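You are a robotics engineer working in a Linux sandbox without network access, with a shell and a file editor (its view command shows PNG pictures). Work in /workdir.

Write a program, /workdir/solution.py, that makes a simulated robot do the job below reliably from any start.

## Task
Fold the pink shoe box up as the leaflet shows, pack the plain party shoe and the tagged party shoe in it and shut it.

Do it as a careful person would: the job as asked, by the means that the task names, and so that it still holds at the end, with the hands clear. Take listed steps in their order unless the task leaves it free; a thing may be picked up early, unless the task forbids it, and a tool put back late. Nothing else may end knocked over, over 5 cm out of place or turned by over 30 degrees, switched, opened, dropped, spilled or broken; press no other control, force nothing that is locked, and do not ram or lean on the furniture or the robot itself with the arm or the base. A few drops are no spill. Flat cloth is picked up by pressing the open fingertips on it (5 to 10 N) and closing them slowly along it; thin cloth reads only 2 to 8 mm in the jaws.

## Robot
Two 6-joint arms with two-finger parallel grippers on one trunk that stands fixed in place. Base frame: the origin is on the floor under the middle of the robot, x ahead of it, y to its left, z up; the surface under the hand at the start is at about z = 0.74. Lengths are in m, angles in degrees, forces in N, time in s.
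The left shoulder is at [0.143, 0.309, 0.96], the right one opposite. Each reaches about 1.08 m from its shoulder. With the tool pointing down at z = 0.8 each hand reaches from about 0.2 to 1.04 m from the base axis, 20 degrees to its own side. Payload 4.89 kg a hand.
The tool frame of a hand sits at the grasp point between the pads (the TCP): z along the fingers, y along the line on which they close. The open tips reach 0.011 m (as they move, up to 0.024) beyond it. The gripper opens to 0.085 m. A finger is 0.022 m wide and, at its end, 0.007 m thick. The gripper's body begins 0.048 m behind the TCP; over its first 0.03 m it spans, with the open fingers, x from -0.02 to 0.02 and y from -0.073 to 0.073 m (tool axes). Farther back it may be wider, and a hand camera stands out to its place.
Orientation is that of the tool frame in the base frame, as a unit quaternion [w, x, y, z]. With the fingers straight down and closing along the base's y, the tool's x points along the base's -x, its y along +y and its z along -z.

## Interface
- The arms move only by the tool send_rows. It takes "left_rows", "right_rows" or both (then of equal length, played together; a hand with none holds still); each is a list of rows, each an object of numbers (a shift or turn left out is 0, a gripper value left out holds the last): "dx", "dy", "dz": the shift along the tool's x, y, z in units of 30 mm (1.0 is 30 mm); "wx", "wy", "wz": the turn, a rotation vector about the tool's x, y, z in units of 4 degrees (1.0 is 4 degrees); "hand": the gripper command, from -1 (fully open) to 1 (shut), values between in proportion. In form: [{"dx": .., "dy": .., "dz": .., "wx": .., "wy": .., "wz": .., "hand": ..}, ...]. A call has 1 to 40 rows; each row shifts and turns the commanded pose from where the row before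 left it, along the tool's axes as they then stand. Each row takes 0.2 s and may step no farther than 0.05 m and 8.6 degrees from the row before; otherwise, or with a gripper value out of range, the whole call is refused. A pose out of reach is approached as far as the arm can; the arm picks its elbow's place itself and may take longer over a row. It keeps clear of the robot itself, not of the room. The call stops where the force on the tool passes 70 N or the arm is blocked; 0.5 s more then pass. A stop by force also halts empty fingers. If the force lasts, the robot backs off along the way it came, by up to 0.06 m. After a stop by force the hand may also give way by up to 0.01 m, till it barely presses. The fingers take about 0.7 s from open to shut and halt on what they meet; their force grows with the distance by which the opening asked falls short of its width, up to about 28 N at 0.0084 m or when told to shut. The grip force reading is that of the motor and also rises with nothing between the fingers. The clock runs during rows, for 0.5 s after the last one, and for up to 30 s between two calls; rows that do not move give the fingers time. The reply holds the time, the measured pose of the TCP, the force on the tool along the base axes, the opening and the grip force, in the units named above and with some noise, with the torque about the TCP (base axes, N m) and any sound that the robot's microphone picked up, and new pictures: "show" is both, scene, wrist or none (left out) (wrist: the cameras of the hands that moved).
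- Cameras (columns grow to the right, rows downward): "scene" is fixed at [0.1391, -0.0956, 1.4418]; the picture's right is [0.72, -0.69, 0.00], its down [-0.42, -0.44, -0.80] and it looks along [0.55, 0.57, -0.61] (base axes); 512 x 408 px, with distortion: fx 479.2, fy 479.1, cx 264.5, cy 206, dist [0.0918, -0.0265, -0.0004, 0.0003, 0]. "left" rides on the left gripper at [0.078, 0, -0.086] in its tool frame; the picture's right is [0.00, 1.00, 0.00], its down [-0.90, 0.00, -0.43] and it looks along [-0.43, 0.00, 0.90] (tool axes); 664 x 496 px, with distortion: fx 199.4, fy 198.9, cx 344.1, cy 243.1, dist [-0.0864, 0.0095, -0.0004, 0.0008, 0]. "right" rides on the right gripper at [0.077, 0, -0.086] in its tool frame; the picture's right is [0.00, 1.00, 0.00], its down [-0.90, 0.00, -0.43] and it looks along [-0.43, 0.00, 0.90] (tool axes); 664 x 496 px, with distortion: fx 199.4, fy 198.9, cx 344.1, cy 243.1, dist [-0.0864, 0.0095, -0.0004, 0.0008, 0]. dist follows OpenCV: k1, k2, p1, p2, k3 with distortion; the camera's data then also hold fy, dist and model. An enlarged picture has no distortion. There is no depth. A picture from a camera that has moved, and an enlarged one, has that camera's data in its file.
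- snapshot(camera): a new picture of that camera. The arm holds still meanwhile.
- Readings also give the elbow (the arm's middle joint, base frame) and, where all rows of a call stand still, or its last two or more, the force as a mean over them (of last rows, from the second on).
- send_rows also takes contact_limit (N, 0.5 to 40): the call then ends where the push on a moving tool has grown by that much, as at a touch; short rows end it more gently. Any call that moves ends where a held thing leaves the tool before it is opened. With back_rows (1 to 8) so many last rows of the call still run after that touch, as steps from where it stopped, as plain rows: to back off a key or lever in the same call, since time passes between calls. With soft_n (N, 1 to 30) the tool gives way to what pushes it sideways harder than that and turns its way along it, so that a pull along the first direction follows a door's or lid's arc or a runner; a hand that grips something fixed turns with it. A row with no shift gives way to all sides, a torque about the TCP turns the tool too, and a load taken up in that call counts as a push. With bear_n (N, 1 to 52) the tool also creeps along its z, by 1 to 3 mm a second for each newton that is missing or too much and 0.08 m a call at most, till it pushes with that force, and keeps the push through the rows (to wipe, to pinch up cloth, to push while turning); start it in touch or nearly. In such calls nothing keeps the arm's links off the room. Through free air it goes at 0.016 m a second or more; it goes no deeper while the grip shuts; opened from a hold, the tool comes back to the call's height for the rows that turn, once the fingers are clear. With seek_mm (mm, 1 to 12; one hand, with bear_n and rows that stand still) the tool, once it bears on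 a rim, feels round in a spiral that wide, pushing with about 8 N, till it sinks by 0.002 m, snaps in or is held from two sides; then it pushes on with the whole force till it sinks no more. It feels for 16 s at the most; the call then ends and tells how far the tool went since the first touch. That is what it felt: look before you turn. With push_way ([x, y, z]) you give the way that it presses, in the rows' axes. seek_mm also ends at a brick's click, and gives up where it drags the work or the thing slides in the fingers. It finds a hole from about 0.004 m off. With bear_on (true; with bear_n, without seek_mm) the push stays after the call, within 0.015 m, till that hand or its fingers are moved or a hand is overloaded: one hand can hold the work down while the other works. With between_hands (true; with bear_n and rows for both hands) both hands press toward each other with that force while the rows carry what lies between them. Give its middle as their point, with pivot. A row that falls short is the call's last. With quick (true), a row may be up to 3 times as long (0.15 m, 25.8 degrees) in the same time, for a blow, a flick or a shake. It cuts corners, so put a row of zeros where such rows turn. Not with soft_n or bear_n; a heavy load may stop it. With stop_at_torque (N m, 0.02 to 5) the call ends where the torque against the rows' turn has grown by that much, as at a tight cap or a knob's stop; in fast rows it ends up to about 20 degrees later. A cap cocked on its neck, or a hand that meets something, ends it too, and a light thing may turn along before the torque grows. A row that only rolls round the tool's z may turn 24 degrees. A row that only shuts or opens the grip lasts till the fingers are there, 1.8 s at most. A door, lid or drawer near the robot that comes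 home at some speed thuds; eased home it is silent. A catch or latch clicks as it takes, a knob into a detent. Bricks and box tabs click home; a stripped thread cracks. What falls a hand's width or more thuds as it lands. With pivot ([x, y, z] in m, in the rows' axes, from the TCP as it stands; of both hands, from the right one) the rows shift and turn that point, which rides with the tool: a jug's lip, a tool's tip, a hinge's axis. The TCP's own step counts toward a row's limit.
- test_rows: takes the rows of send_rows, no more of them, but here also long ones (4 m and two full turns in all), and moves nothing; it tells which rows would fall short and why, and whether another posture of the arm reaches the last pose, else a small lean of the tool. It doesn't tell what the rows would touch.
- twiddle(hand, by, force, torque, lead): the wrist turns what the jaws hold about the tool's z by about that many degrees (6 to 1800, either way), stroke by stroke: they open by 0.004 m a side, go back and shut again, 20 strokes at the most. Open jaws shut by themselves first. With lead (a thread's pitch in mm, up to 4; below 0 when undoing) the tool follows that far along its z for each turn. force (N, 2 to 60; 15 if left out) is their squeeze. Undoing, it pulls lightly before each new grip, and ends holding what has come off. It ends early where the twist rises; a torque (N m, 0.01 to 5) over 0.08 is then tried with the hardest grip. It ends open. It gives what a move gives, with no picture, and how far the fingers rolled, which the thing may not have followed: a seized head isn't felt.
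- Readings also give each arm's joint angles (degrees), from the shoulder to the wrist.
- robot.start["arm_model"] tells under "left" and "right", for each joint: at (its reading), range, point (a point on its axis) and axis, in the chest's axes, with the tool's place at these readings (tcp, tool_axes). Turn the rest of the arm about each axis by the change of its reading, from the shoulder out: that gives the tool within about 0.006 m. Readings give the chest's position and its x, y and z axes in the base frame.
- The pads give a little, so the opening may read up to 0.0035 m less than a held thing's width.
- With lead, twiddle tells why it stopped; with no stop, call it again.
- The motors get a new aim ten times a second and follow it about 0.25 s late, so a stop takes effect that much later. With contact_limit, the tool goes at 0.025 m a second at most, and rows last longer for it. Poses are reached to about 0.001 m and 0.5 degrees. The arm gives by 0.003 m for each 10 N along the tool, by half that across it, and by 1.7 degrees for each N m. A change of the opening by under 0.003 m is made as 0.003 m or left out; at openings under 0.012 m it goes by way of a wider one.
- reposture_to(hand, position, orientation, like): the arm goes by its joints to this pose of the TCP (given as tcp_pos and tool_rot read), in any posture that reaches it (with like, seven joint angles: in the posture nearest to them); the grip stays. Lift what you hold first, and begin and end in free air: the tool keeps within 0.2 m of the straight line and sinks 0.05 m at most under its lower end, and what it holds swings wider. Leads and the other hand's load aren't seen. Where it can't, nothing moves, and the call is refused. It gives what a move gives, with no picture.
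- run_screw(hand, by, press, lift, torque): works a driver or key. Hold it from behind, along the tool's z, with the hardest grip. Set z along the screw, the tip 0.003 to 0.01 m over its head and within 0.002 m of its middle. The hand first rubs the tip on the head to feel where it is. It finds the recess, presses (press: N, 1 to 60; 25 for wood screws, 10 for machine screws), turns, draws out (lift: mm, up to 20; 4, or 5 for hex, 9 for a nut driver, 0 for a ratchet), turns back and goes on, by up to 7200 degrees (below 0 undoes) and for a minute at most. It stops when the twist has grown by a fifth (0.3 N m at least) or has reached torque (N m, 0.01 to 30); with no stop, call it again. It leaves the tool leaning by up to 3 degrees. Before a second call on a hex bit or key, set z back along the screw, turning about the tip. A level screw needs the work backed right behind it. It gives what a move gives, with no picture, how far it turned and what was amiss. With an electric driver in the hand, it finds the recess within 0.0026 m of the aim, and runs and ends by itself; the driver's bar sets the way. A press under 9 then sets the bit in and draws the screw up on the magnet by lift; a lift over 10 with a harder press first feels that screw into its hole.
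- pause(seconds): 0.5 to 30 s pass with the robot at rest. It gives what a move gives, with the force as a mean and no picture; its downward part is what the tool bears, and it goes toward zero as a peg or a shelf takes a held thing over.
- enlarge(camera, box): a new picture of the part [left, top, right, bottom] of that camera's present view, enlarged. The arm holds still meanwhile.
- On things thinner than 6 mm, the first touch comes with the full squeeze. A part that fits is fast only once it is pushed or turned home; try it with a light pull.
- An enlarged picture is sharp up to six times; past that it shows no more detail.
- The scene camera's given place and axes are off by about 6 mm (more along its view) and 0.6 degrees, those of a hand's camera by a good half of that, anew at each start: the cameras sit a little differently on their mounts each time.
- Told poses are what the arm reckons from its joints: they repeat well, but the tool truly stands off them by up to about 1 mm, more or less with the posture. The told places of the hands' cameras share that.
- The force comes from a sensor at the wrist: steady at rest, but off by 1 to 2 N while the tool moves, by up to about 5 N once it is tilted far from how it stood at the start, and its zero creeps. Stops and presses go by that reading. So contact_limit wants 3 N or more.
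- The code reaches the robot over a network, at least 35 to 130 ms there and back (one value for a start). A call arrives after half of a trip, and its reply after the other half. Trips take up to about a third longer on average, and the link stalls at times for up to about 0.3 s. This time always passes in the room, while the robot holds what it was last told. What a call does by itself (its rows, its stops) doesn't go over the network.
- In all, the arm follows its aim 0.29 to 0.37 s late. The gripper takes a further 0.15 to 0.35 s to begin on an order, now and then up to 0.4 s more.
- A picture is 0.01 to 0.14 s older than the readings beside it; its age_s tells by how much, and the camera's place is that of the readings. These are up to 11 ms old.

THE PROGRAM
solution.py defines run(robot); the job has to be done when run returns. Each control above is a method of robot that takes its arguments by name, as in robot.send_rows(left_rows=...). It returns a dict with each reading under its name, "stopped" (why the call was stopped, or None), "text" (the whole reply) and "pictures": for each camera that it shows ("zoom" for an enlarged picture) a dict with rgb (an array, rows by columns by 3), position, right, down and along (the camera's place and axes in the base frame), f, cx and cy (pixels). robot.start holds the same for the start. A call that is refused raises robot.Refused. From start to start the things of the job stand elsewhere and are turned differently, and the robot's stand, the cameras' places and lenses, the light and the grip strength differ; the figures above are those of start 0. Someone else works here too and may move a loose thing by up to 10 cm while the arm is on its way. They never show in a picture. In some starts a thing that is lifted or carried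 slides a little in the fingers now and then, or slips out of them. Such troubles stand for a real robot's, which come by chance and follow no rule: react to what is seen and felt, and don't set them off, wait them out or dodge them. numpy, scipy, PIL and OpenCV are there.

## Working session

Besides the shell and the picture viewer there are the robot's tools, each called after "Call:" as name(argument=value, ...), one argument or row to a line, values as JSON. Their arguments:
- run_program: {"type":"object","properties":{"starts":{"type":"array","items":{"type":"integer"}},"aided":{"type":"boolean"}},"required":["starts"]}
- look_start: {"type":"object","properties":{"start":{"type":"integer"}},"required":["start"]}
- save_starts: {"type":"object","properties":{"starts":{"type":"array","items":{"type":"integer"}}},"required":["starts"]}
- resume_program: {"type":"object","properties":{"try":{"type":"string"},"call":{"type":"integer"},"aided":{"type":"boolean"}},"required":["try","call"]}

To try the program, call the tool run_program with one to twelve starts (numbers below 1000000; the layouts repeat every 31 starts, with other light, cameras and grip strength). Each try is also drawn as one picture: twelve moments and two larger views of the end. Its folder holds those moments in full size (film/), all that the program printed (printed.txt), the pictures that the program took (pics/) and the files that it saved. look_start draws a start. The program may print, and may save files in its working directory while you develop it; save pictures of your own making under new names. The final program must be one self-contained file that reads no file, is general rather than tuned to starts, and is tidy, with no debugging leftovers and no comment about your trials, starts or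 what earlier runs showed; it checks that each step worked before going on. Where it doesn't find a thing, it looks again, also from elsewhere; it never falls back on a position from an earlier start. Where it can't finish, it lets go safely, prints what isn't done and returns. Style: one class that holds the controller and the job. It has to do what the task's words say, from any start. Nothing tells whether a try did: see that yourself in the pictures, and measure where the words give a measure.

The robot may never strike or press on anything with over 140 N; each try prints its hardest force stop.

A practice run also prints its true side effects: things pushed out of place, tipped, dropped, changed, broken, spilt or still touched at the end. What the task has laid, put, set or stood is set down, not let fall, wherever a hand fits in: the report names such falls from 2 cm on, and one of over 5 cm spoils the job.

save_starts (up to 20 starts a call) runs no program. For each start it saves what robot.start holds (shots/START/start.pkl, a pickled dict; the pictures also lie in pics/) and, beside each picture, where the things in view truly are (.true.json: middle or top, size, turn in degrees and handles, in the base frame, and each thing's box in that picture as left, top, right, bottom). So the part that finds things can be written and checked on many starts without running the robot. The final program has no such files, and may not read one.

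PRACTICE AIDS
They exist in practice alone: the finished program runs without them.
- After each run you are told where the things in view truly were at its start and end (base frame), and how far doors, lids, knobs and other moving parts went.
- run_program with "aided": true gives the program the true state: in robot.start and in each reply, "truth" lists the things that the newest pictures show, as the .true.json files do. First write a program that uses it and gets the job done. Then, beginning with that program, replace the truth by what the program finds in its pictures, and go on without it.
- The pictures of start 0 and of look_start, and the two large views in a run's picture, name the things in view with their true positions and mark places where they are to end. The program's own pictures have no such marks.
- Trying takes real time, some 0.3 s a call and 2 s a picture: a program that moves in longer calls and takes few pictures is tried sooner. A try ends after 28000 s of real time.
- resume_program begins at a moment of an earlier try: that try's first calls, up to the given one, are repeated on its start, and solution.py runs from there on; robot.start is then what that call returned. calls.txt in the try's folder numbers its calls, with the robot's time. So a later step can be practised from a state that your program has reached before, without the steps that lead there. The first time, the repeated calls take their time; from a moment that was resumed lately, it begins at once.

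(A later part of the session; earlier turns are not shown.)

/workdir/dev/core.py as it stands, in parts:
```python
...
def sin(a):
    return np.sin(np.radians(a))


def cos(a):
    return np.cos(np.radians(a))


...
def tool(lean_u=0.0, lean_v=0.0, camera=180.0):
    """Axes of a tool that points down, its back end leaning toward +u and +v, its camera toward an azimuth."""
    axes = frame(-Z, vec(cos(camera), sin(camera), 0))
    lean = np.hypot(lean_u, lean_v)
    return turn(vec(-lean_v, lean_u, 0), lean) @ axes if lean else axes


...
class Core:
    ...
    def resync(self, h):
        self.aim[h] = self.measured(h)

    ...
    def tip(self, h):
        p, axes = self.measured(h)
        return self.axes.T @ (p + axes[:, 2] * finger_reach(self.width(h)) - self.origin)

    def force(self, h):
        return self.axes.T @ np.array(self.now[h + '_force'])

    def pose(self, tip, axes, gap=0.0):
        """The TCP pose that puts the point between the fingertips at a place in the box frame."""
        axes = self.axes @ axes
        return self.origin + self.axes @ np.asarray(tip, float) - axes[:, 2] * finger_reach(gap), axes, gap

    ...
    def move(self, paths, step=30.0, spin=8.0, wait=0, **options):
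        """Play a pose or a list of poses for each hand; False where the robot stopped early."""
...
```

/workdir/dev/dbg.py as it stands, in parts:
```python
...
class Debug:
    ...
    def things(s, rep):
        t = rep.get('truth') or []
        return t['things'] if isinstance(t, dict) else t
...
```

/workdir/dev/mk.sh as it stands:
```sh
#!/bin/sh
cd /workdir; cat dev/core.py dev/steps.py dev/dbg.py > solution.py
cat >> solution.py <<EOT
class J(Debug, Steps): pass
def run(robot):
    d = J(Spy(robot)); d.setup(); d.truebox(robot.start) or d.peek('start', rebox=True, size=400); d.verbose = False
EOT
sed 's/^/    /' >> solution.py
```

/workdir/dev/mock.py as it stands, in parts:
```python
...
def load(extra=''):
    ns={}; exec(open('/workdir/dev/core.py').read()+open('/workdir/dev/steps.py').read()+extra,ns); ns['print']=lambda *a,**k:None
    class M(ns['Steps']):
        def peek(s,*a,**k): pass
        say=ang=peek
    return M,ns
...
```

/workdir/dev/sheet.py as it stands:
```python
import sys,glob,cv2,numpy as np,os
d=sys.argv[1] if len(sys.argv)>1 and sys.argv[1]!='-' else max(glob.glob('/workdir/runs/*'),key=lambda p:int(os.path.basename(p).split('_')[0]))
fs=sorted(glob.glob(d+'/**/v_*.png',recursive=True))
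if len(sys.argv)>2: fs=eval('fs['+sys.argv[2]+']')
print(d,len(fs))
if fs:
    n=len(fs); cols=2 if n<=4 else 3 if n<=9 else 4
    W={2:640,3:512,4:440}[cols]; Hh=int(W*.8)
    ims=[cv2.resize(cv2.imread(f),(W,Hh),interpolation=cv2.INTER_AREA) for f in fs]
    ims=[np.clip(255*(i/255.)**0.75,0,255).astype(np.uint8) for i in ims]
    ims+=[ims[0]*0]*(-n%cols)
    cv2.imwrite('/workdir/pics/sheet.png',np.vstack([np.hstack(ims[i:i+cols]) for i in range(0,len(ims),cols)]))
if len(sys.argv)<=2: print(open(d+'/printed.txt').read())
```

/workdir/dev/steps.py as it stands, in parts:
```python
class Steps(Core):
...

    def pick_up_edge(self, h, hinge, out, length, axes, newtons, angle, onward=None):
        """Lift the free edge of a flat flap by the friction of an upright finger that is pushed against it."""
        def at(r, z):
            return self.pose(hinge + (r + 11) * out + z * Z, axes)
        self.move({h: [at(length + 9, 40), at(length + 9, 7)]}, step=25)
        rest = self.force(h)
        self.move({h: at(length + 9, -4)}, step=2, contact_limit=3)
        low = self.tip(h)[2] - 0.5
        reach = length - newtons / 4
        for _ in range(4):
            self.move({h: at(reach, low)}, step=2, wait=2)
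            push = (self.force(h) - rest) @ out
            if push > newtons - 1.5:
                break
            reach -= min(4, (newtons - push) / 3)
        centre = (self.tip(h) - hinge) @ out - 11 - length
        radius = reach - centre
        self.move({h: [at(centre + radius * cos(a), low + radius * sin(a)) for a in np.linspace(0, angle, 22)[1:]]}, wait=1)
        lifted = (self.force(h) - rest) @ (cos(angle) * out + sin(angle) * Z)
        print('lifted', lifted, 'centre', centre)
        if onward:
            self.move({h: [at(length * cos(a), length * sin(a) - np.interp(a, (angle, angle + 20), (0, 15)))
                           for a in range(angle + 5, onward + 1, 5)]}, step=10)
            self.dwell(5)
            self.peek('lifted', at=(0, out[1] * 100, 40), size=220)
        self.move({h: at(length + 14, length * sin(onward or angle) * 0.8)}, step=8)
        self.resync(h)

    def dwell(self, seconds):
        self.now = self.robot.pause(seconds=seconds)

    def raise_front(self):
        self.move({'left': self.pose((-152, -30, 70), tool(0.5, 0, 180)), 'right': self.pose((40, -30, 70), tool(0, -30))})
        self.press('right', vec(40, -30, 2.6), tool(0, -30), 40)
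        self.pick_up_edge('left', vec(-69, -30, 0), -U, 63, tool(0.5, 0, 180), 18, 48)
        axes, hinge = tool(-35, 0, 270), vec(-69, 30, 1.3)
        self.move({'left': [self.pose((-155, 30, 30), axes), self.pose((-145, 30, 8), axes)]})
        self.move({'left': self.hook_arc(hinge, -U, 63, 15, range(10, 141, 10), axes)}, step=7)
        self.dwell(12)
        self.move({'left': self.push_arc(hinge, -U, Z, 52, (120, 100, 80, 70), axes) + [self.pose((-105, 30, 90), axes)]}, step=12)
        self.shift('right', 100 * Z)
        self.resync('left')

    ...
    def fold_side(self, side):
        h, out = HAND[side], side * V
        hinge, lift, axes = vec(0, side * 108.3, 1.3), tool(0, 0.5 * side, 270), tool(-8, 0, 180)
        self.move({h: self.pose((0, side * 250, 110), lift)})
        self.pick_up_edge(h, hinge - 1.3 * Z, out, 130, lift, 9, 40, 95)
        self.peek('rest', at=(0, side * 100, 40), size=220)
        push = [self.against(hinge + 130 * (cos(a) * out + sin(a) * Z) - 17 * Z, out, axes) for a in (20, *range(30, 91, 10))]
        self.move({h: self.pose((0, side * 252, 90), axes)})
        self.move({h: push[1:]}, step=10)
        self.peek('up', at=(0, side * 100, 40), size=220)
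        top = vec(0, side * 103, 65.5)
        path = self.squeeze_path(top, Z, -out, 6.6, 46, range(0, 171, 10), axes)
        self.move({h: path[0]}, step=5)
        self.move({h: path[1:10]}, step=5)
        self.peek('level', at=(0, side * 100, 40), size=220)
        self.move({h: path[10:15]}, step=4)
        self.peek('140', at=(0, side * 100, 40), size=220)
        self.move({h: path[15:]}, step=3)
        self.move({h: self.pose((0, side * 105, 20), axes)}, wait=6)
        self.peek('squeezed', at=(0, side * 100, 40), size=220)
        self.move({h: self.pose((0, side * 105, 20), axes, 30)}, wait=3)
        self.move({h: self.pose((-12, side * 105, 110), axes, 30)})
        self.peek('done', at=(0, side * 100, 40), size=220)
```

Call:
resume_program(
  try="021_start10",
  call=51,
  aided=true,
)

```text
start 10: the program ran to its end; ended at 240 s after 34 calls; force stops 0; side effects: shoebox is still touched; picture: runs/022_start10/film.png
truly, at the start (base frame, m): pink shoe box middle [0.659, -0.012, 0.741], turned -126.0 degrees; plain party shoe middle [0.974, 0.12, 0.76], turned -64.0 degrees; pink shoe box inside top [0.663, -0.014, 0.743], turned -126.0 degrees; tagged party shoe middle [0.6, -0.288, 0.76], turned -12.0 degrees; pink shoe box left front ear middle [0.657, 0.157, 0.741], turned to -0.0 degrees (shut 90.0, open 0.0); pink shoe box right back ear middle [0.661, -0.18, 0.741], turned to 0.0 degrees (shut 90.0, open 0.0); pink shoe box right lid wing middle [0.753, -0.227, 0.741], turned to 0.0 degrees (shut 90.0, open 0.0); pink shoe box left inner wall middle [0.781, 0.159, 0.741], turned to 0.0 degrees (shut 90.0, open 0.0); pink shoe box left wall top middle [0.761, 0.131, 0.741], turned to 0.0 degrees (shut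 90.0, open 0.0); pink shoe box right inner wall middle [0.538, -0.182, 0.741], turned to 0.0 degrees (shut 90.0, open 0.0); pink shoe box right wall top middle [0.558, -0.154, 0.741], turned to 0.0 degrees (shut 90.0, open 0.0); pink shoe box left outer wall middle [0.741, 0.102, 0.741], turned to 0.0 degrees (shut 90.0, open 0.0); pink shoe box right outer wall middle [0.578, -0.126, 0.741], turned to 0.0 degrees (shut 90.0, open 0.0); pink shoe box front wall middle [0.578, 0.047, 0.741], turned to 0.0 degrees (shut 90.0, open 0.0); pink shoe box back wall middle [0.741, -0.07, 0.741], turned to -0.0 degrees (shut 90.0, open 0.0); pink shoe box lid middle [0.822, -0.128, 0.741], turned to -0.0 degrees (shut 90.0, open 0.0)
truly, at the end (base frame, m): pink shoe box middle [0.671, -0.014, 0.741], turned -125.0 degrees; plain party shoe middle [0.974, 0.12, 0.76], turned -64.0 degrees; pink shoe box inside top [0.674, -0.016, 0.743], turned -125.0 degrees; pink shoe box right front ear middle [0.573, -0.071, 0.779], turned to 92.0 degrees (shut 90.0, open 0.0); pink shoe box right back ear middle [0.649, -0.129, 0.78], turned to 87.3 degrees (shut 90.0, open 0.0); pink shoe box front wall middle [0.608, 0.031, 0.772], turned to 74.9 degrees (shut 90.0, open 0.0); pink shoe box right outer wall middle [0.59, -0.128, 0.742], turned to 0.1 degrees (shut 90.0, open 0.0); pink shoe box back wall middle [0.735, -0.059, 0.772], turned to 71.4 degrees (shut 90.0, open 0.0); pink shoe box left front ear middle [0.691, 0.097, 0.779], turned to 95.0 degrees (shut 90.0, open 0.0); pink shoe box left back ear middle [0.773, 0.045, 0.78], turned to 86.0 degrees (shut 90.0, open 0.0); pink shoe box left wall top middle [0.772, 0.129, 0.742], turned to -0.6 degrees (shut 90.0, open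 0.0); pink shoe box left outer wall middle [0.752, 0.101, 0.742], turned to 0.2 degrees (shut 90.0, open 0.0); pink shoe box right wall top middle [0.57, -0.156, 0.742], turned to -0.0 degrees (shut 90.0, open 0.0); pink shoe box left inner wall middle [0.791, 0.157, 0.742], turned to 0.5 degrees (shut 90.0, open 0.0); pink shoe box left lid wing middle [0.831, 0.021, 0.867], turned to 0.9 degrees (shut 90.0, open 0.0); pink shoe box right inner wall middle [0.55, -0.184, 0.742], turned to -0.0 degrees (shut 90.0, open 0.0)
truly, parts that move: pink shoe box left front ear turns from 90 (shut) to 0 (open) degrees: -0 at the start, -0.9 to 159.2 on the way, 95 at the end; pink shoe box right back ear turns from 90 (shut) to 0 (open) degrees: 0 at the start, -1.2 to 147.3 on the way, 87.3 at the end; pink shoe box right lid wing turns from 90 (shut) to 0 (open) degrees: 0 at the start, -0.7 to 6.5 on the way, -0.6 at the end; pink shoe box left inner wall turns from 90 (shut) to 0 (open) degrees: 0 at the start, 0 to 4 on the way, 0.5 at the end; pink shoe box left wall top turns from 90 (shut) to 0 (open) degrees: 0 at the start, -0.7 to 4.6 on the way, -0.6 at the end; pink shoe box right inner wall turns from 90 (shut) to 0 (open) degrees: 0 at the start, 0 to 0 on the way, -0 at the end; pink shoe box right wall top turns from 90 (shut) to 0 (open) degrees: 0 at the start, -0.1 to 0 on the way, -0 at the end; pink shoe box left outer wall turns from 90 (shut) to 0 (open) degrees: 0 at the start, 0 to 1.8 on the way, 0.2 at the end
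[6] pressed |l [ 0.5 43.9 5. ] F[-9.5 -2.5 35.9] w46.3
   TRUTH ear bent  box [0.3 1.4 1. ] a0.0 t0 BW=79 FW=76 L=1 LBE=-1 LFE=-1 LOW=0 LWT=-1 RBE=-1 RFE=155 RIW=-0 ROW=0 RWT=-0
   TRUTH ear  box [0.3 1.4 1. ] a0.0 t0 BW=79 FW=76 L=1 LBE=-1 LFE=-1 LOW=0 LWT=-1 RFE=92 RIW=-0 RLW=-1 ROW=0 RWT=-0
   TRUTH ear bent  box [3.6 3.6 1. ] a2.0 t0 BW=76 FW=76 L=0 LBE=-1 LFE=-1 LOW=0 LWT=-1 RBE=147 RFE=92 RLW=-1 ROW=0 RWT=-0
   TRUTH ear  box [3.6 3.6 1. ] a2.0 t0 BW=74 FW=76 LBE=-1 LFE=-1 LOW=0 LWT=-1 RBE=88 RFE=92 RIW=-0 RLW=-1 ROW=0 RWT=-0
[19] |l [-5.3 74.3 53.9] F[ 0.3 0.7 -0.4] w44.0 STOP stopped in row 3 (left hand): the held thing left the tool; the commanded pose is now the measured one
[22] pressed |r [ -0.6 -44.9 4.9] F[-5.4 -6.7 33.5] w46.1
   TRUTH ear bent  box [4.4 4.2 1. ] a2.0 t0 BW=74 FW=75 LBE=-1 LFE=159 LIW=1 LOW=0 LWT=-1 RBE=87 RFE=92 RIW=-0 ROW=0 RWT=-0
   TRUTH ear  box [4.4 4.2 1. ] a2.0 t0 BW=74 FW=75 L=0 LFE=95 LIW=0 LOW=0 LWT=-1 RBE=87 RFE=92 RIW=-0 ROW=0 RWT=-0
   TRUTH ear bent  box [9.7 1.7 1. ] a-1.0 t0 BW=72 FW=75 L=-0 LBE=145 LFE=95 LLW=1 LOW=0 LWT=-1 RBE=87 RFE=92 ROW=0 RWT=-0
   TRUTH ear  box [9.7 1.7 1. ] a-1.0 t0 BW=71 FW=75 LBE=86 LFE=95 LIW=0 LLW=1 LOW=0 LWT=-1 RBE=87 RFE=92 ROW=0 RWT=-0
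```

```bash
cd /workdir; python3 dev/sheet.py - :
```

```text
/workdir/runs/022_start10 8
```

View /workdir/pics/sheet.png

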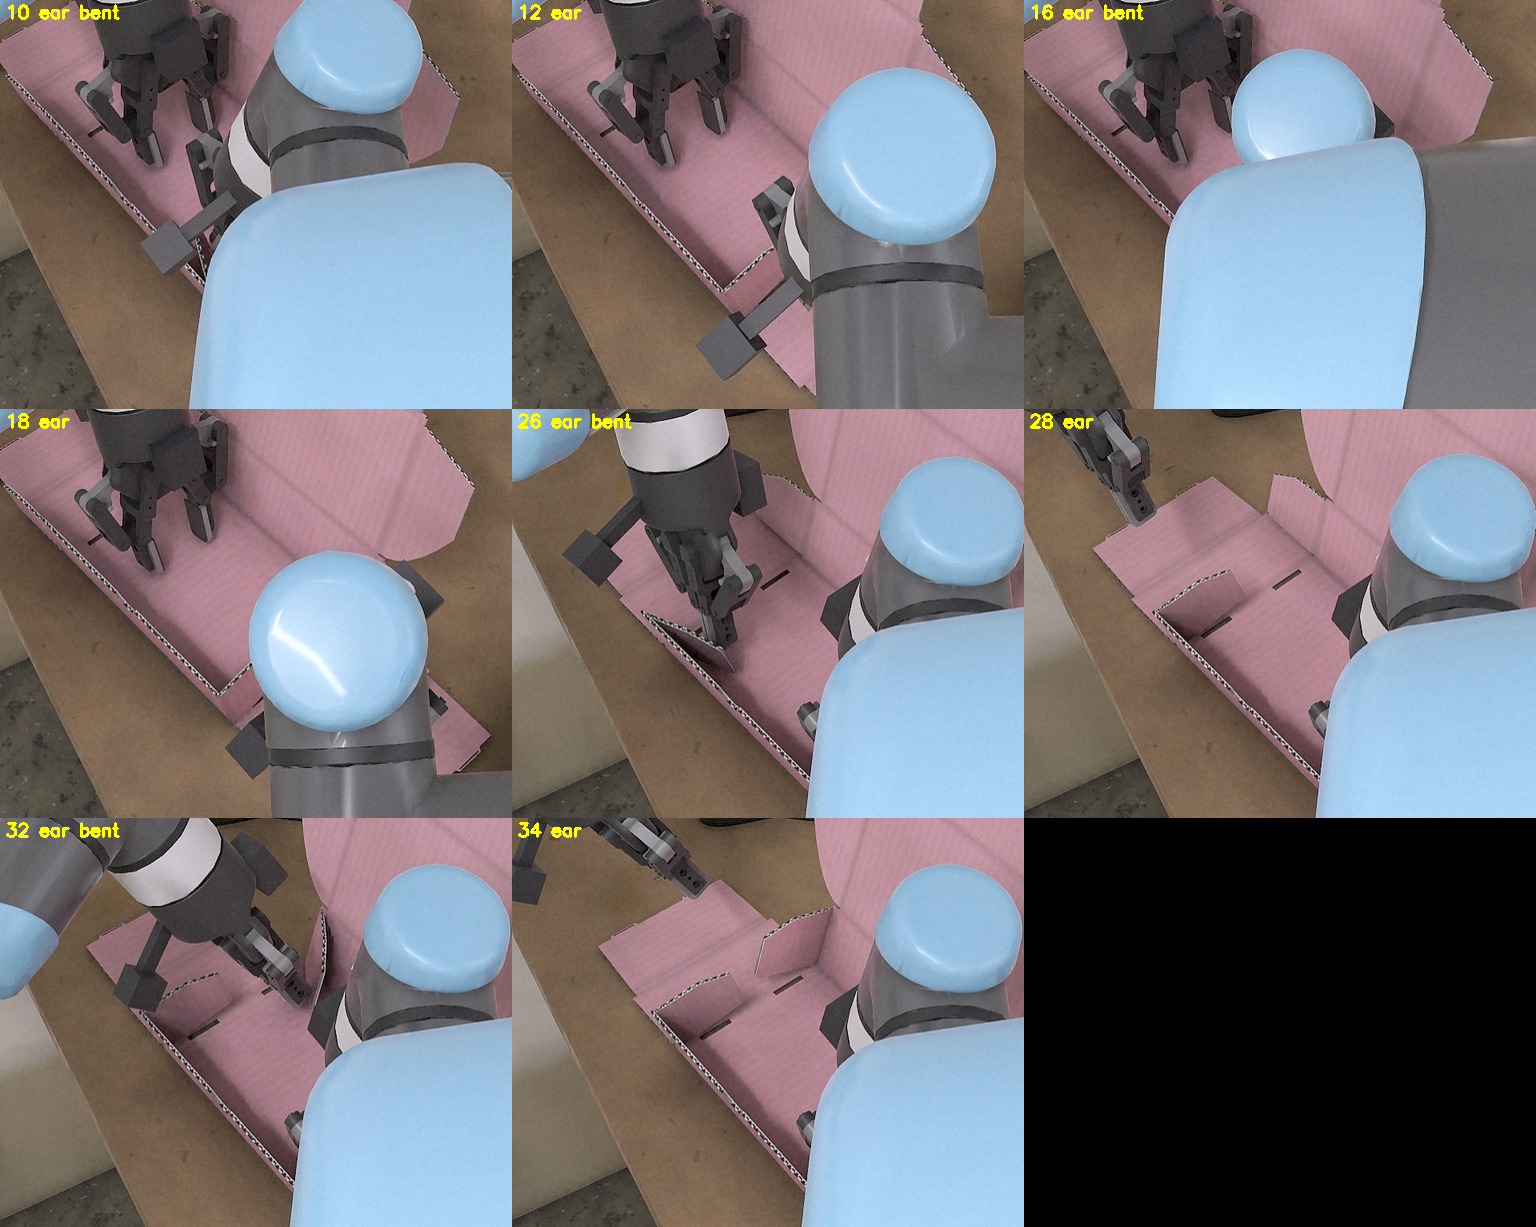

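```bash
cd /workdir; dev/mk.sh <<'EOF'
d.verbose = True
d.fold_side(1)
EOF
```

```text
(no output)
```

Call:
resume_program(
  try="022_start10",
  call=85,
  aided=true,
)

```text
start 10: the program ran to its end; ended at 295 s after 25 calls; force stops 0; side effects: shoebox is still touched; picture: runs/023_start10/film.png
truly, at the start (base frame, m): pink shoe box middle [0.659, -0.012, 0.741], turned -126.0 degrees; plain party shoe middle [0.974, 0.12, 0.76], turned -64.0 degrees; pink shoe box inside top [0.663, -0.014, 0.743], turned -126.0 degrees; tagged party shoe middle [0.6, -0.288, 0.76], turned -12.0 degrees; pink shoe box left front ear middle [0.657, 0.157, 0.741], turned to -0.0 degrees (shut 90.0, open 0.0); pink shoe box right back ear middle [0.661, -0.18, 0.741], turned to 0.0 degrees (shut 90.0, open 0.0); pink shoe box right lid wing middle [0.753, -0.227, 0.741], turned to 0.0 degrees (shut 90.0, open 0.0); pink shoe box left inner wall middle [0.781, 0.159, 0.741], turned to 0.0 degrees (shut 90.0, open 0.0); pink shoe box left wall top middle [0.761, 0.131, 0.741], turned to 0.0 degrees (shut 90.0, open 0.0); pink shoe box right inner wall middle [0.538, -0.182, 0.741], turned to 0.0 degrees (shut 90.0, open 0.0); pink shoe box right wall top middle [0.558, -0.154, 0.741], turned to 0.0 degrees (shut 90.0, open 0.0); pink shoe box left outer wall middle [0.741, 0.102, 0.741], turned to 0.0 degrees (shut 90.0, open 0.0); pink shoe box right outer wall middle [0.578, -0.126, 0.741], turned to 0.0 degrees (shut 90.0, open 0.0); pink shoe box front wall middle [0.578, 0.047, 0.741], turned to 0.0 degrees (shut 90.0, open 0.0); pink shoe box back wall middle [0.741, -0.07, 0.741], turned to -0.0 degrees (shut 90.0, open 0.0);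 pink shoe box lid middle [0.822, -0.128, 0.741], turned to -0.0 degrees (shut 90.0, open 0.0)
truly, at the end (base frame, m): pink shoe box middle [0.671, -0.013, 0.741], turned -125.0 degrees; plain party shoe middle [0.974, 0.12, 0.76], turned -64.0 degrees; pink shoe box inside top [0.675, -0.015, 0.743], turned -125.0 degrees; tagged party shoe middle [0.6, -0.288, 0.76], turned -12.0 degrees; pink shoe box right front ear middle [0.573, -0.071, 0.779], turned to 91.9 degrees (shut 90.0, open 0.0); pink shoe box right back ear middle [0.65, -0.128, 0.78], turned to 87.3 degrees (shut 90.0, open 0.0); pink shoe box front wall middle [0.608, 0.031, 0.772], turned to 74.8 degrees (shut 90.0, open 0.0); pink shoe box right outer wall middle [0.591, -0.128, 0.742], turned to 0.1 degrees (shut 90.0, open 0.0); pink shoe box left front ear middle [0.694, 0.1, 0.779], turned to 90.1 degrees (shut 90.0, open 0.0); pink shoe box back wall middle [0.736, -0.059, 0.772], turned to 71.6 degrees (shut 90.0, open 0.0); pink shoe box left back ear middle [0.774, 0.047, 0.78], turned to 84.5 degrees (shut 90.0, open 0.0); pink shoe box right wall top middle [0.57, -0.156, 0.742], turned to -0.1 degrees (shut 90.0, open 0.0); pink shoe box left lid wing middle [0.831, 0.022, 0.867], turned to 0.8 degrees (shut 90.0, open 0.0); pink shoe box left outer wall middle [0.752, 0.101, 0.742], turned to 0.3 degrees (shut 90.0, open 0.0); pink shoe box left wall top middle [0.772, 0.13, 0.742], turned to -0.4 degrees (shut 90.0, open 0.0); pink shoe box right inner wall middle [0.551, -0.184, 0.742], turned to -0.0 degrees (shut 90.0, open 0.0)
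truly, parts that move: pink shoe box left front ear turns from 90 (shut) to 0 (open) degrees: -0 at the start, -0.9 to 159.2 on the way, 90.1 at the end; pink shoe box right back ear turns from 90 (shut) to 0 (open) degrees: 0 at the start, -1.2 to 147.3 on the way, 87.3 at the end; pink shoe box right lid wing turns from 90 (shut) to 0 (open) degrees: 0 at the start, -0.6 to 0 on the way, -0.6 at the end; pink shoe box left inner wall turns from 90 (shut) to 0 (open) degrees: 0 at the start, -0.2 to 0.7 on the way, -0.2 at the end; pink shoe box left wall top turns from 90 (shut) to 0 (open) degrees: 0 at the start, -0.7 to 0 on the way, -0.4 at the end; pink shoe box right inner wall turns from 90 (shut) to 0 (open) degrees: 0 at the start, 0 to 0 on the way, -0 at the end; pink shoe box right wall top turns from 90 (shut) to 0 (open) degrees: 0 at the start, -0.1 to 0 on the way, -0.1 at the end; pink shoe box left outer wall turns from 90 (shut) to 0 (open) degrees: 0 at the start, 0 to 0.3 on the way, 0.3 at the end
[1] |l [ -0.3 249.6 110.1] F[-0.1 0. 0.3] w0.0
[2] |l [ 0. 258.3 7.3] F[0.2 0.1 0.4] w0.0
[3] |l [ 0.6 258.2 -0. ] F[-0.2 -0.5 1.8] w0.0 STOP stopped in row 6 (left hand): the force on the tool changed by as much as was asked; the commanded pose now lies on the row's line, as far along as the tool got
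[4] |l [ -0.3 250.2 0.1] F[1.2 9. 0.3] w0.0 err[-0.3 3. 0.6]
[5] |l [ -0.2 217.6 81.1] F[ 0.3 0.7 -0.2] w0.0
lifted 0.041084199535211696 centre 0.9189506618113228
[6] |l [ -0.3 107.3 114.3] F[0. 0.9 0.1] w0.0
   TRUTH lifted  box [-0.6  0.8  1. ] a0.0 t0 BW=71 FW=75 L=-0 LBE=86 LFE=95 LLW=1 LOW=0 LWT=-0 RBE=87 RFE=92 ROW=0 RWT=-0
[10] |l [ -0.4 263.9 103.1] F[0. 0.1 0.2] w0.0
   TRUTH rest  box [-0.6  0.8  1. ] a0.0 t0 BW=71 FW=75 L=-0 LBE=86 LFE=95 LIW=-0 LWT=-0 RBE=87 RFE=92 RIW=-0 ROW=0 RWT=-0
[12] |l [ 0.2 252.6 90. ] F[0.1 0.9 0.4] w0.0
[13] |l [ 0.3 115.4 113.7] F[0. 0.9 0.1] w0.0
   TRUTH up  box [-0.6  0.8  1. ] a0.0 t0 BW=71 FW=75 LBE=86 LFE=95 LLW=1 LOW=0 LWT=-0 RBE=87 RFE=92 RIW=-0 ROW=0 RWT=-0
[15] |l [ -0.1 142.5 110.9] F[0.2 0.5 0.4] w63.6
[16] |l [ 0.1 93. 68.7] F[-0.3 0.8 0.7] w63.6
   TRUTH level  box [-0.6  0.8  1. ] a0.0 t0 BW=71 FW=75 LBE=86 LFE=95 LIW=-0 LLW=1 LOW=0 LWT=-0 RBE=87 RFE=92 ROW=0 RWT=-0
[18] |l [-0. 93.7 32.6] F[-0.1 0.7 0.6] w37.9
   TRUTH 140  box [-0.6  0.8  1. ] a0.0 t0 BW=71 FW=75 LBE=86 LFE=95 LIW=-0 LLW=1 LOW=0 LWT=-0 RBE=87 RFE=92 ROW=0 RWT=-0
[20] |l [ 0.2 104. 20.8] F[-0. 0.2 0.6] w16.8
[21] |l [ 0.4 105.7 19.5] F[0.3 0.6 0.1] w2.8
   TRUTH squeezed  box [-0.6  0.8  1. ] a0.0 t0 BW=72 FW=75 LBE=86 LFE=90 LIW=-0 LLW=1 LOW=0 LWT=-0 RBE=87 RFE=92 ROW=0 RWT=-0
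[23] |l [ 0.1 105.8 19.7] F[-0. 0.2 0.1] w30.0
[24] |l [-12.1 106.1 109.7] F[ 0. 0.5 -0.5] w30.0
   TRUTH done  box [-0.6  0.8  1. ] a0.0 t0 BW=72 FW=75 LBE=84 LFE=90 LLW=1 LOW=0 LWT=-0 RBE=87 RFE=92 RIW=-0 ROW=0 RWT=-0
```

```bash
cd /workdir; dev/mk.sh <<'EOF'
h='left'
def trial(lean, N, step, cam=270, u=0):
    axes = tool(0, lean, cam)
    at = lambda v, z: d.pose((u, v + 11, z), axes)
    d.move({h: [at(247, 40), at(247, 7)]}, step=25); rest = d.force(h)
    d.move({h: at(247, -4)}, step=2, contact_limit=3); low = d.tip(h)[2] - 0.5
    v = 238.5 - N / 3
    d.move({h: at(v, low)}, step=2, wait=2); o = [f'{lean} {N} {step} {cam}: F{d.force(h) - rest} tip{d.tip(h)[1:]}']
    for z in (3, 12):
        d.move({h: at(v - z * z / 260, low + z)}, step=step); o.append(f'z{z} F{d.force(h) - rest}')
    rep = d.robot.snapshot(camera='scene')
    o += [f"{t['name'][19:]}={t['now']:.1f}" for t in d.things(rep) if 'now' in t and 'left' in t['name'] and 'wall' in t['name']]
    print(' '.join(' '.join(o).split()))
    d.move({h: at(250, 12)}, step=5)
d.move({h: d.pose((0, 250, 110), tool(0, 0, 270))})
for a in ((-0.5, 9, 4), (0.5, 9, 4), (-0.5, 9, 1), (0.5, 9, 1), (-2, 9, 2), (3, 9, 2), (-0.5, 16, 2), (0.5, 16, 2), (-0.5, 5, 1)):
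    trial(*a)
EOF
```

```text
(no output)
```

Call:
resume_program(
  try="022_start10",
  call=85,
  aided=true,
)

```text
start 10: the program ran to its end; ended at 338 s after 64 calls; force stops 0; side effects: shoebox is still touched; picture: runs/024_start10/film.png
truly, at the start (base frame, m): pink shoe box middle [0.659, -0.012, 0.741], turned -126.0 degrees; plain party shoe middle [0.974, 0.12, 0.76], turned -64.0 degrees; pink shoe box inside top [0.663, -0.014, 0.743], turned -126.0 degrees; tagged party shoe middle [0.6, -0.288, 0.76], turned -12.0 degrees; pink shoe box left front ear middle [0.657, 0.157, 0.741], turned to -0.0 degrees (shut 90.0, open 0.0); pink shoe box right back ear middle [0.661, -0.18, 0.741], turned to 0.0 degrees (shut 90.0, open 0.0); pink shoe box right lid wing middle [0.753, -0.227, 0.741], turned to 0.0 degrees (shut 90.0, open 0.0); pink shoe box left inner wall middle [0.781, 0.159, 0.741], turned to 0.0 degrees (shut 90.0, open 0.0); pink shoe box left wall top middle [0.761, 0.131, 0.741], turned to 0.0 degrees (shut 90.0, open 0.0); pink shoe box right inner wall middle [0.538, -0.182, 0.741], turned to 0.0 degrees (shut 90.0, open 0.0); pink shoe box right wall top middle [0.558, -0.154, 0.741], turned to 0.0 degrees (shut 90.0, open 0.0); pink shoe box left outer wall middle [0.741, 0.102, 0.741], turned to 0.0 degrees (shut 90.0, open 0.0); pink shoe box right outer wall middle [0.578, -0.126, 0.741], turned to 0.0 degrees (shut 90.0, open 0.0); pink shoe box front wall middle [0.578, 0.047, 0.741], turned to 0.0 degrees (shut 90.0, open 0.0); pink shoe box back wall middle [0.741, -0.07, 0.741], turned to -0.0 degrees (shut 90.0, open 0.0); pink shoe box lid middle [0.822, -0.128, 0.741], turned to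 -0.0 degrees (shut 90.0, open 0.0)
truly, at the end (base frame, m): pink shoe box middle [0.671, -0.014, 0.741], turned -125.0 degrees; plain party shoe middle [0.974, 0.12, 0.76], turned -64.0 degrees; pink shoe box inside top [0.674, -0.016, 0.743], turned -125.0 degrees; tagged party shoe middle [0.6, -0.288, 0.76], turned -12.0 degrees; pink shoe box left inner wall middle [0.792, 0.157, 0.743], turned to 1.0 degrees (shut 90.0, open 0.0); pink shoe box right front ear middle [0.573, -0.071, 0.779], turned to 91.9 degrees (shut 90.0, open 0.0); pink shoe box right back ear middle [0.65, -0.129, 0.78], turned to 87.2 degrees (shut 90.0, open 0.0); pink shoe box front wall middle [0.608, 0.031, 0.772], turned to 74.9 degrees (shut 90.0, open 0.0); pink shoe box right outer wall middle [0.59, -0.128, 0.742], turned to 0.1 degrees (shut 90.0, open 0.0); pink shoe box left wall top middle [0.772, 0.129, 0.742], turned to 0.9 degrees (shut 90.0, open 0.0); pink shoe box back wall middle [0.736, -0.059, 0.772], turned to 71.4 degrees (shut 90.0, open 0.0); pink shoe box right wall top middle [0.57, -0.156, 0.742], turned to -0.1 degrees (shut 90.0, open 0.0); pink shoe box left outer wall middle [0.752, 0.101, 0.742], turned to 0.1 degrees (shut 90.0, open 0.0); pink shoe box right inner wall middle [0.551, -0.185, 0.742], turned to -0.0 degrees (shut 90.0, open 0.0); pink shoe box left front ear middle [0.692, 0.097, 0.779], turned to 94.9 degrees (shut 90.0, open 0.0); pink shoe box left back ear middle [0.773, 0.046, 0.78], turned to 85.9 degrees (shut 90.0, open 0.0)
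truly, parts that move: pink shoe box left front ear turns from 90 (shut) to 0 (open) degrees: -0 at the start, -0 to 95 on the way, 94.9 at the end; pink shoe box right back ear turns from 90 (shut) to 0 (open) degrees: 0 at the start, 0 to 87.3 on the way, 87.2 at the end; pink shoe box right lid wing turns from 90 (shut) to 0 (open) degrees: 0 at the start, 0 to 0 on the way, 0 at the end; pink shoe box left inner wall turns from 90 (shut) to 0 (open) degrees: 0 at the start, 0 to 7.2 on the way, 1 at the end; pink shoe box left wall top turns from 90 (shut) to 0 (open) degrees: 0 at the start, -0.6 to 6.9 on the way, 0.9 at the end; pink shoe box right inner wall turns from 90 (shut) to 0 (open) degrees: 0 at the start, 0 to 0 on the way, -0 at the end; pink shoe box right wall top turns from 90 (shut) to 0 (open) degrees: 0 at the start, -0.1 to 0 on the way, -0.1 at the end; pink shoe box left outer wall turns from 90 (shut) to 0 (open) degrees: 0 at the start, 0 to 3.2 on the way, 0.1 at the end
.5 -0.3] tip[250.5 -0.2] z3 F[ 1. 7.9 -0.2] z12 F[ 1.3 7.7 -0.1] inner wall=4.2 wall top=4.5 outer wall=2.4
[17] |l [ -0.1 258.3 -0.2] F[-0.1 -0.6 1.8] w0.0 STOP stopped in row 6 (left hand): the force on the tool changed by as much as was asked; the commanded pose now lies on the row's line, as far along as the tool got
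-0.5 9 1 270: F[-1.4 9.5 2. ] tip[250.5 -0. ] z3 F[-1.2 9.7 -0.4] z12 F[ 1.2 8. -0.2] inner wall=4.2 wall top=4.5 outer wall=2.1
[24] |l [ -0.5 258.4 -0.1] F[0.9 0.5 1.6] w0.0 STOP stopped in row 6 (left hand): the force on the tool changed by as much as was asked; the commanded pose now lies on the row's line, as far along as the tool got
0.5 9 1 270: F[-1.1 9.6 0.1] tip[250.5 -0.3] z3 F[-1.2 9.7 -0.5] z12 F[-1.1 9.1 -0.3] inner wall=4.2 wall top=4.5 outer wall=2.2
[31] |l [ 0.3 257.1 0.2] F[0.3 0.5 1.7] w0.0 STOP stopped in row 6 (left hand): the force on the tool changed by as much as was asked; the commanded pose now lies on the row's line, as far along as the tool got
-2 9 2 270: F[ 1.8 10. -0.3] tip[250.6 0.8] z3 F[ 2.1 9.4 -0.6] z12 F[ 1. 7.4 -0.3] inner wall=3.8 wall top=4.1 outer wall=2.6
[38] |l [ -0.1 258.7 0.2] F[0.7 0.6 1.6] w0.0 STOP stopped in row 6 (left hand): the force on the tool changed by as much as was asked; the commanded pose now lies on the row's line, as far along as the tool got
3 9 2 270: F[-0.9 9.4 0.1] tip[250.5 0.2] z3 F[-0.8 9. -0.6] z12 F[0.4 7.5 0.2] inner wall=4.1 wall top=4.4 outer wall=2.4
[45] |l [ -0.4 258.9 -0.2] F[0.7 0.5 1.4] w0.0 STOP stopped in row 6 (left hand): the force on the tool changed by as much as was asked; the commanded pose now lies on the row's line, as far along as the tool got
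-0.5 16 2 270: F[ 0.7 18.3 0.9] tip[250.4 0.2] z3 F[ 0.8 17.8 0. ] z12 F[ 0.6 14. 1.3] inner wall=7.2 wall top=6.9 outer wall=-0.0
[52] |l [ 0.5 256.5 -0.1] F[-0.4 -0.5 1.7] w0.0 STOP stopped in row 6 (left hand): the force on the tool changed by as much as was asked; the commanded pose now lies on the row's line, as far along as the tool got
0.5 16 2 270: F[ 0.6 14.2 -0.4] tip[250.5 0.3] z3 F[ 0.6 14.5 -0.5] z12 F[ 2.4 12.4 0.3] inner wall=7.0 wall top=6.8 outer wall=-0.0
[59] |l [ -0.4 258.1 -0.1] F[0.6 0.3 1.7] w0.0 STOP stopped in row 6 (left hand): the force on the tool changed by as much as was asked; the commanded pose now lies on the row's line, as far along as the tool got
-0.5 5 1 270: F[-0.9 6.7 0.8] tip[250.5 0.1] z3 F[-0.4 6.9 -0.6] z12 F[-0.7 5.9 -0.4] inner wall=2.8 wall top=3.1 outer wall=3.2
```

```bash
cd /workdir; grep -v STOP runs/024_start10/printed.txt | head -3
```

```text
-0.5 9 4 270: F[-1.2 10.5 2.4] tip[250.3 0.1] z3 F[-0.7 10.7 -0.4] z12 F[-0.8 9.2 -0.4] inner wall=3.4 wall top=3.6 outer wall=1.7
0.5 9 4 270: F[ 1.3 8.5 -0.3] tip[250.5 -0.2] z3 F[ 1. 7.9 -0.2] z12 F[ 1.3 7.7 -0.1] inner wall=4.2 wall top=4.5 outer wall=2.4
-0.5 9 1 270: F[-1.4 9.5 2. ] tip[250.5 -0. ] z3 F[-1.2 9.7 -0.4] z12 F[ 1.2 8. -0.2] inner wall=4.2 wall top=4.5 outer wall=2.1
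```

```bash
cd /workdir; python3 - <<'EOF'
s=open('/workdir/dev/steps.py').read()
i=s.index("    def pick_up_edge("); j=s.index("    def dwell(")
s=s[:i]+'''    def pick_up_edge(self, h, hinge, out, length, axes, newtons, give, angle):
        """Lift the free edge of a flat flap by the friction of an upright finger that is pushed against it."""
        def at(r, z):
            return self.pose(hinge + (r + 11) * out + z * Z, axes)
        self.move({h: [at(length + 9, 40), at(length + 9, 7)]}, step=25)
        rest = self.force(h)
        self.move({h: at(length + 9, -4)}, step=2, contact_limit=3)
        low = self.tip(h)[2] - 0.5
        reach = length - newtons / 4
        for _ in range(4):
            self.move({h: at(reach, low)}, step=2, wait=2)
            push = (self.force(h) - rest) @ out
            if push > newtons - 1.5:
                break
            reach -= min(4, (newtons - push) / 3)
        centre = (self.tip(h) - hinge) @ out - 11 - length

        def arc(a):
            radius = reach - centre - np.interp(a, (3, 15), (0, give))
            return at(centre + radius * cos(a), low + radius * sin(a) - np.interp(a, (50, 70), (0, 15)))
        rise = np.degrees(np.cumsum([1, 1, 1, 1, 1.5, 1.5, 2, 2, 2.5, 2.5, 3, 3]) / length)
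        self.move({h: [arc(a) for a in rise]}, wait=2)
        lifted = (self.force(h) - rest) @ out
        print('lifted', lifted, 'centre', centre)
        self.move({h: [arc(a) for a in np.arange(rise[-1], angle, 2.5)[1:]]}, wait=1)
        self.dwell(4)
        self.peek('lifted', at=(0, out[1] * 100, 40), size=220)
        self.move({h: at(length + 14, length * sin(angle) * 0.8)}, step=10)
        self.resync(h)

'''+s[j:]
s=s.replace("tool(0.5, 0, 180), 18, 48)","tool(0.5, 0, 180), 18, 0, 50)").replace("lift, 9, 40, 95)","lift, 9, 3, 97)").replace("tool(0, 0.5 * side, 270)","tool(0, 0, 270)")
open('/workdir/dev/steps.py','w').write(s)
EOF
dev/mk.sh <<'EOF'
d.verbose = True
d.fold_side(1)
EOF
```

```text
(no output)
```

Call:
resume_program(
  try="022_start10",
  call=85,
  aided=true,
)

```text
start 10: the program ran to its end; ended at 294 s after 25 calls; force stops 2, the hardest at 80 N; side effects: shoebox is still touched; shoebox left inner is still touched; picture: runs/025_start10/film.png
truly, at the start (base frame, m): pink shoe box middle [0.659, -0.012, 0.741], turned -126.0 degrees; plain party shoe middle [0.974, 0.12, 0.76], turned -64.0 degrees; pink shoe box inside top [0.663, -0.014, 0.743], turned -126.0 degrees; tagged party shoe middle [0.6, -0.288, 0.76], turned -12.0 degrees; pink shoe box left front ear middle [0.657, 0.157, 0.741], turned to -0.0 degrees (shut 90.0, open 0.0); pink shoe box right back ear middle [0.661, -0.18, 0.741], turned to 0.0 degrees (shut 90.0, open 0.0); pink shoe box right lid wing middle [0.753, -0.227, 0.741], turned to 0.0 degrees (shut 90.0, open 0.0); pink shoe box left inner wall middle [0.781, 0.159, 0.741], turned to 0.0 degrees (shut 90.0, open 0.0); pink shoe box left wall top middle [0.761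, 0.131, 0.741], turned to 0.0 degrees (shut 90.0, open 0.0); pink shoe box right inner wall middle [0.538, -0.182, 0.741], turned to 0.0 degrees (shut 90.0, open 0.0); pink shoe box right wall top middle [0.558, -0.154, 0.741], turned to 0.0 degrees (shut 90.0, open 0.0); pink shoe box left outer wall middle [0.741, 0.102, 0.741], turned to 0.0 degrees (shut 90.0, open 0.0); pink shoe box right outer wall middle [0.578, -0.126, 0.741], turned to 0.0 degrees (shut 90.0, open 0.0); pink shoe box front wall middle [0.578, 0.047, 0.741], turned to 0.0 degrees (shut 90.0, open 0.0); pink shoe box back wall middle [0.741, -0.07, 0.741], turned to -0.0 degrees (shut 90.0, open 0.0); pink shoe box lid middle [0.822, -0.128, 0.741], turned to -0.0 degrees (shut 90.0, open 0.0)
truly, at the end (base frame, m): pink shoe box middle [0.674, -0.008, 0.741], turned -124.0 degrees; plain party shoe middle [0.974, 0.12, 0.76], turned -64.0 degrees; pink shoe box inside top [0.678, -0.011, 0.743], turned -124.0 degrees; tagged party shoe middle [0.6, -0.288, 0.76], turned -12.0 degrees; pink shoe box left inner wall middle [0.728, 0.07, 0.814], turned to 74.5 degrees (shut 90.0, open 0.0); pink shoe box left wall top middle [0.745, 0.095, 0.806], turned to 22.1 degrees (shut 90.0, open 0.0); pink shoe box right front ear middle [0.579, -0.069, 0.778], turned to 91.8 degrees (shut 90.0, open 0.0); pink shoe box right back ear middle [0.651, -0.122, 0.778], turned to 87.2 degrees (shut 90.0, open 0.0); pink shoe box left outer wall middle [0.741, 0.088, 0.772], turned to 73.8 degrees (shut 90.0, open 0.0); pink shoe box left front ear middle [0.697, 0.104, 0.778], turned to 89.2 degrees (shut 90.0, open 0.0); pink shoe box left back ear middle [0.772, 0.054, 0.778], turned to 86.0 degrees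 (shut 90.0, open 0.0); pink shoe box right outer wall middle [0.595, -0.124, 0.742], turned to 0.1 degrees (shut 90.0, open 0.0); pink shoe box front wall middle [0.612, 0.034, 0.772], turned to 77.9 degrees (shut 90.0, open 0.0); pink shoe box back wall middle [0.737, -0.051, 0.772], turned to 77.6 degrees (shut 90.0, open 0.0); pink shoe box left lid wing middle [0.823, 0.036, 0.871], turned to 0.8 degrees (shut 90.0, open 0.0); pink shoe box right wall top middle [0.575, -0.153, 0.742], turned to -0.0 degrees (shut 90.0, open 0.0)
truly, parts that move: pink shoe box left front ear turns from 90 (shut) to 0 (open) degrees: -0 at the start, -0 to 97.9 on the way, 89.2 at the end; pink shoe box right back ear turns from 90 (shut) to 0 (open) degrees: 0 at the start, 0 to 87.3 on the way, 87.2 at the end; pink shoe box right lid wing turns from 90 (shut) to 0 (open) degrees: 0 at the start, 0 to 0 on the way, 0 at the end; pink shoe box left inner wall turns from 90 (shut) to 0 (open) degrees: 0 at the start, 0 to 114.3 on the way, 74.5 at the end; pink shoe box left wall top turns from 90 (shut) to 0 (open) degrees: 0 at the start, -0.6 to 57.2 on the way, 22.1 at the end; pink shoe box right inner wall turns from 90 (shut) to 0 (open) degrees: 0 at the start, 0 to 0 on the way, -0 at the end; pink shoe box right wall top turns from 90 (shut) to 0 (open) degrees: 0 at the start, -0.1 to 0 on the way, -0 at the end; pink shoe box left outer wall turns from 90 (shut) to 0 (open) degrees: 0 at the start, 0 to 92.3 on the way, 73.8 at the end
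[1] |l [ 0.1 249.8 109.9] F[-0.2 -0. 0.3] w0.0
[2] |l [ -0.1 258.5 6.9] F[0.2 0. 0.4] w0.0
[3] |l [ 0.3 258.4 -0. ] F[0.4 0.6 1.4] w0.0 STOP stopped in row 6 (left hand): the force on the tool changed by as much as was asked; the commanded pose now lies on the row's line, as far along as the tool got
[4] |l [ 0.7 250.2 -0.1] F[1.2 7.8 0.5] w0.0 err[0.7 3.1 0.4]
[5] |l [ 0.4 247.5 21.2] F[0.4 9.3 1. ] w0.0 err[0.4 3.7 0.6]
lifted 9.298310732098193 centre 0.9185808033025751
[6] |l [ 1.1 110.7 108.4] F[-0.2 1.5 1.8] w0.0
   TRUTH lifted  box [0. 0. 1.] a0.0 t0 BW=71 FW=75 LBE=86 LFE=95 LIW=12 LLW=1 LOW=61 LWT=57 RBE=87 RFE=92 ROW=0 RWT=-0
[10] |l [ 0.4 264. 103.2] F[ 0.3 -0.3 0. ] w0.0
   TRUTH rest  box [-0.6  0.8  1. ] a0.0 t0 BW=71 FW=75 L=-0 LFE=95 LIW=1 LOW=31 LWT=31 RBE=87 RFE=92 RIW=-0 ROW=0 RWT=-0
[12] |l [ -0.1 252.4 89.3] F[0.1 0.8 0.2] w0.0
[13] |l [ 0. 115.7 114.2] F[-0. 1.8 0.3] w0.0
   TRUTH up  box [-0.6  0.8  1. ] a0.0 t0 BW=71 FW=75 LBE=86 LFE=95 LIW=5 LLW=1 LOW=68 LWT=44 RBE=87 RFE=92 ROW=0 RWT=-0
[15] |l [ -0.3 142.1 111.6] F[-0.7 0.5 1.6] w63.1
[16] |l [-0.1 91.2 71.8] F[ 0.9 -1.2 7.9] w63.6 err[-0.2 -0.7 3.4]
   TRUTH level  box [-0.6  0.8  1. ] a0.0 t0 BW=72 FW=75 LBE=98 LFE=95 LIW=63 LLW=1 LOW=89 LWT=29 RBE=87 RFE=92 ROW=0 RWT=-0
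[18] |l [ 0.5 85.3 61.5] F[-10.9 -17.5 55.5] w44.8 err[ 0.5 -6.5 27.6]
   TRUTH 140  box [-0.6  0.8  1. ] a0.0 t0 BW=74 FW=75 LBE=97 LFE=97 LIW=100 LLW=1 LOW=92 LWT=1 RBE=87 RFE=92 ROW=0 RWT=-0
[20] |l [ 1.4 92.1 59.2] F[-3.5 2.8 10.4] w37.7 STOP stopped in row 6 (left hand): the force on the tool passed its limit at 72 N (the readings are from after the stop); the commanded pose is now the measured one
[21] |l [ 2.5 97. 55.9] F[-1.6 2.9 4. ] w29.3 STOP stopped in row 4 (left hand): the force on the tool passed its limit at 80 N (the readings are from after the stop); the commanded pose is now the measured one
   TRUTH squeezed  box [1.1 2.  1. ] a-1.0 t0 BW=76 FW=77 LBE=90 LFE=90 LIW=114 LLW=1 LOW=90 LWT=8 RBE=87 RFE=92 ROW=0 RWT=-0
[23] |l [ 3.7 96. 47.7] F[ -3.8 -22.5 54.7] w39.6 err[ 3.6 -8.8 26.7]
[24] |l [ -7.2 104. 79.6] F[-0.1 1. 0.7] w28.4 STOP stopped in row 3 (left hand): the held thing left the tool; the commanded pose is now the measured one
   TRUTH done  box [-1.   6.6  1. ] a1.0 t0 BW=78 FW=78 LBE=86 LFE=89 LIW=74 LLW=1 LOW=74 LWT=22 RBE=87 RFE=92 ROW=0 RWT=-0
```

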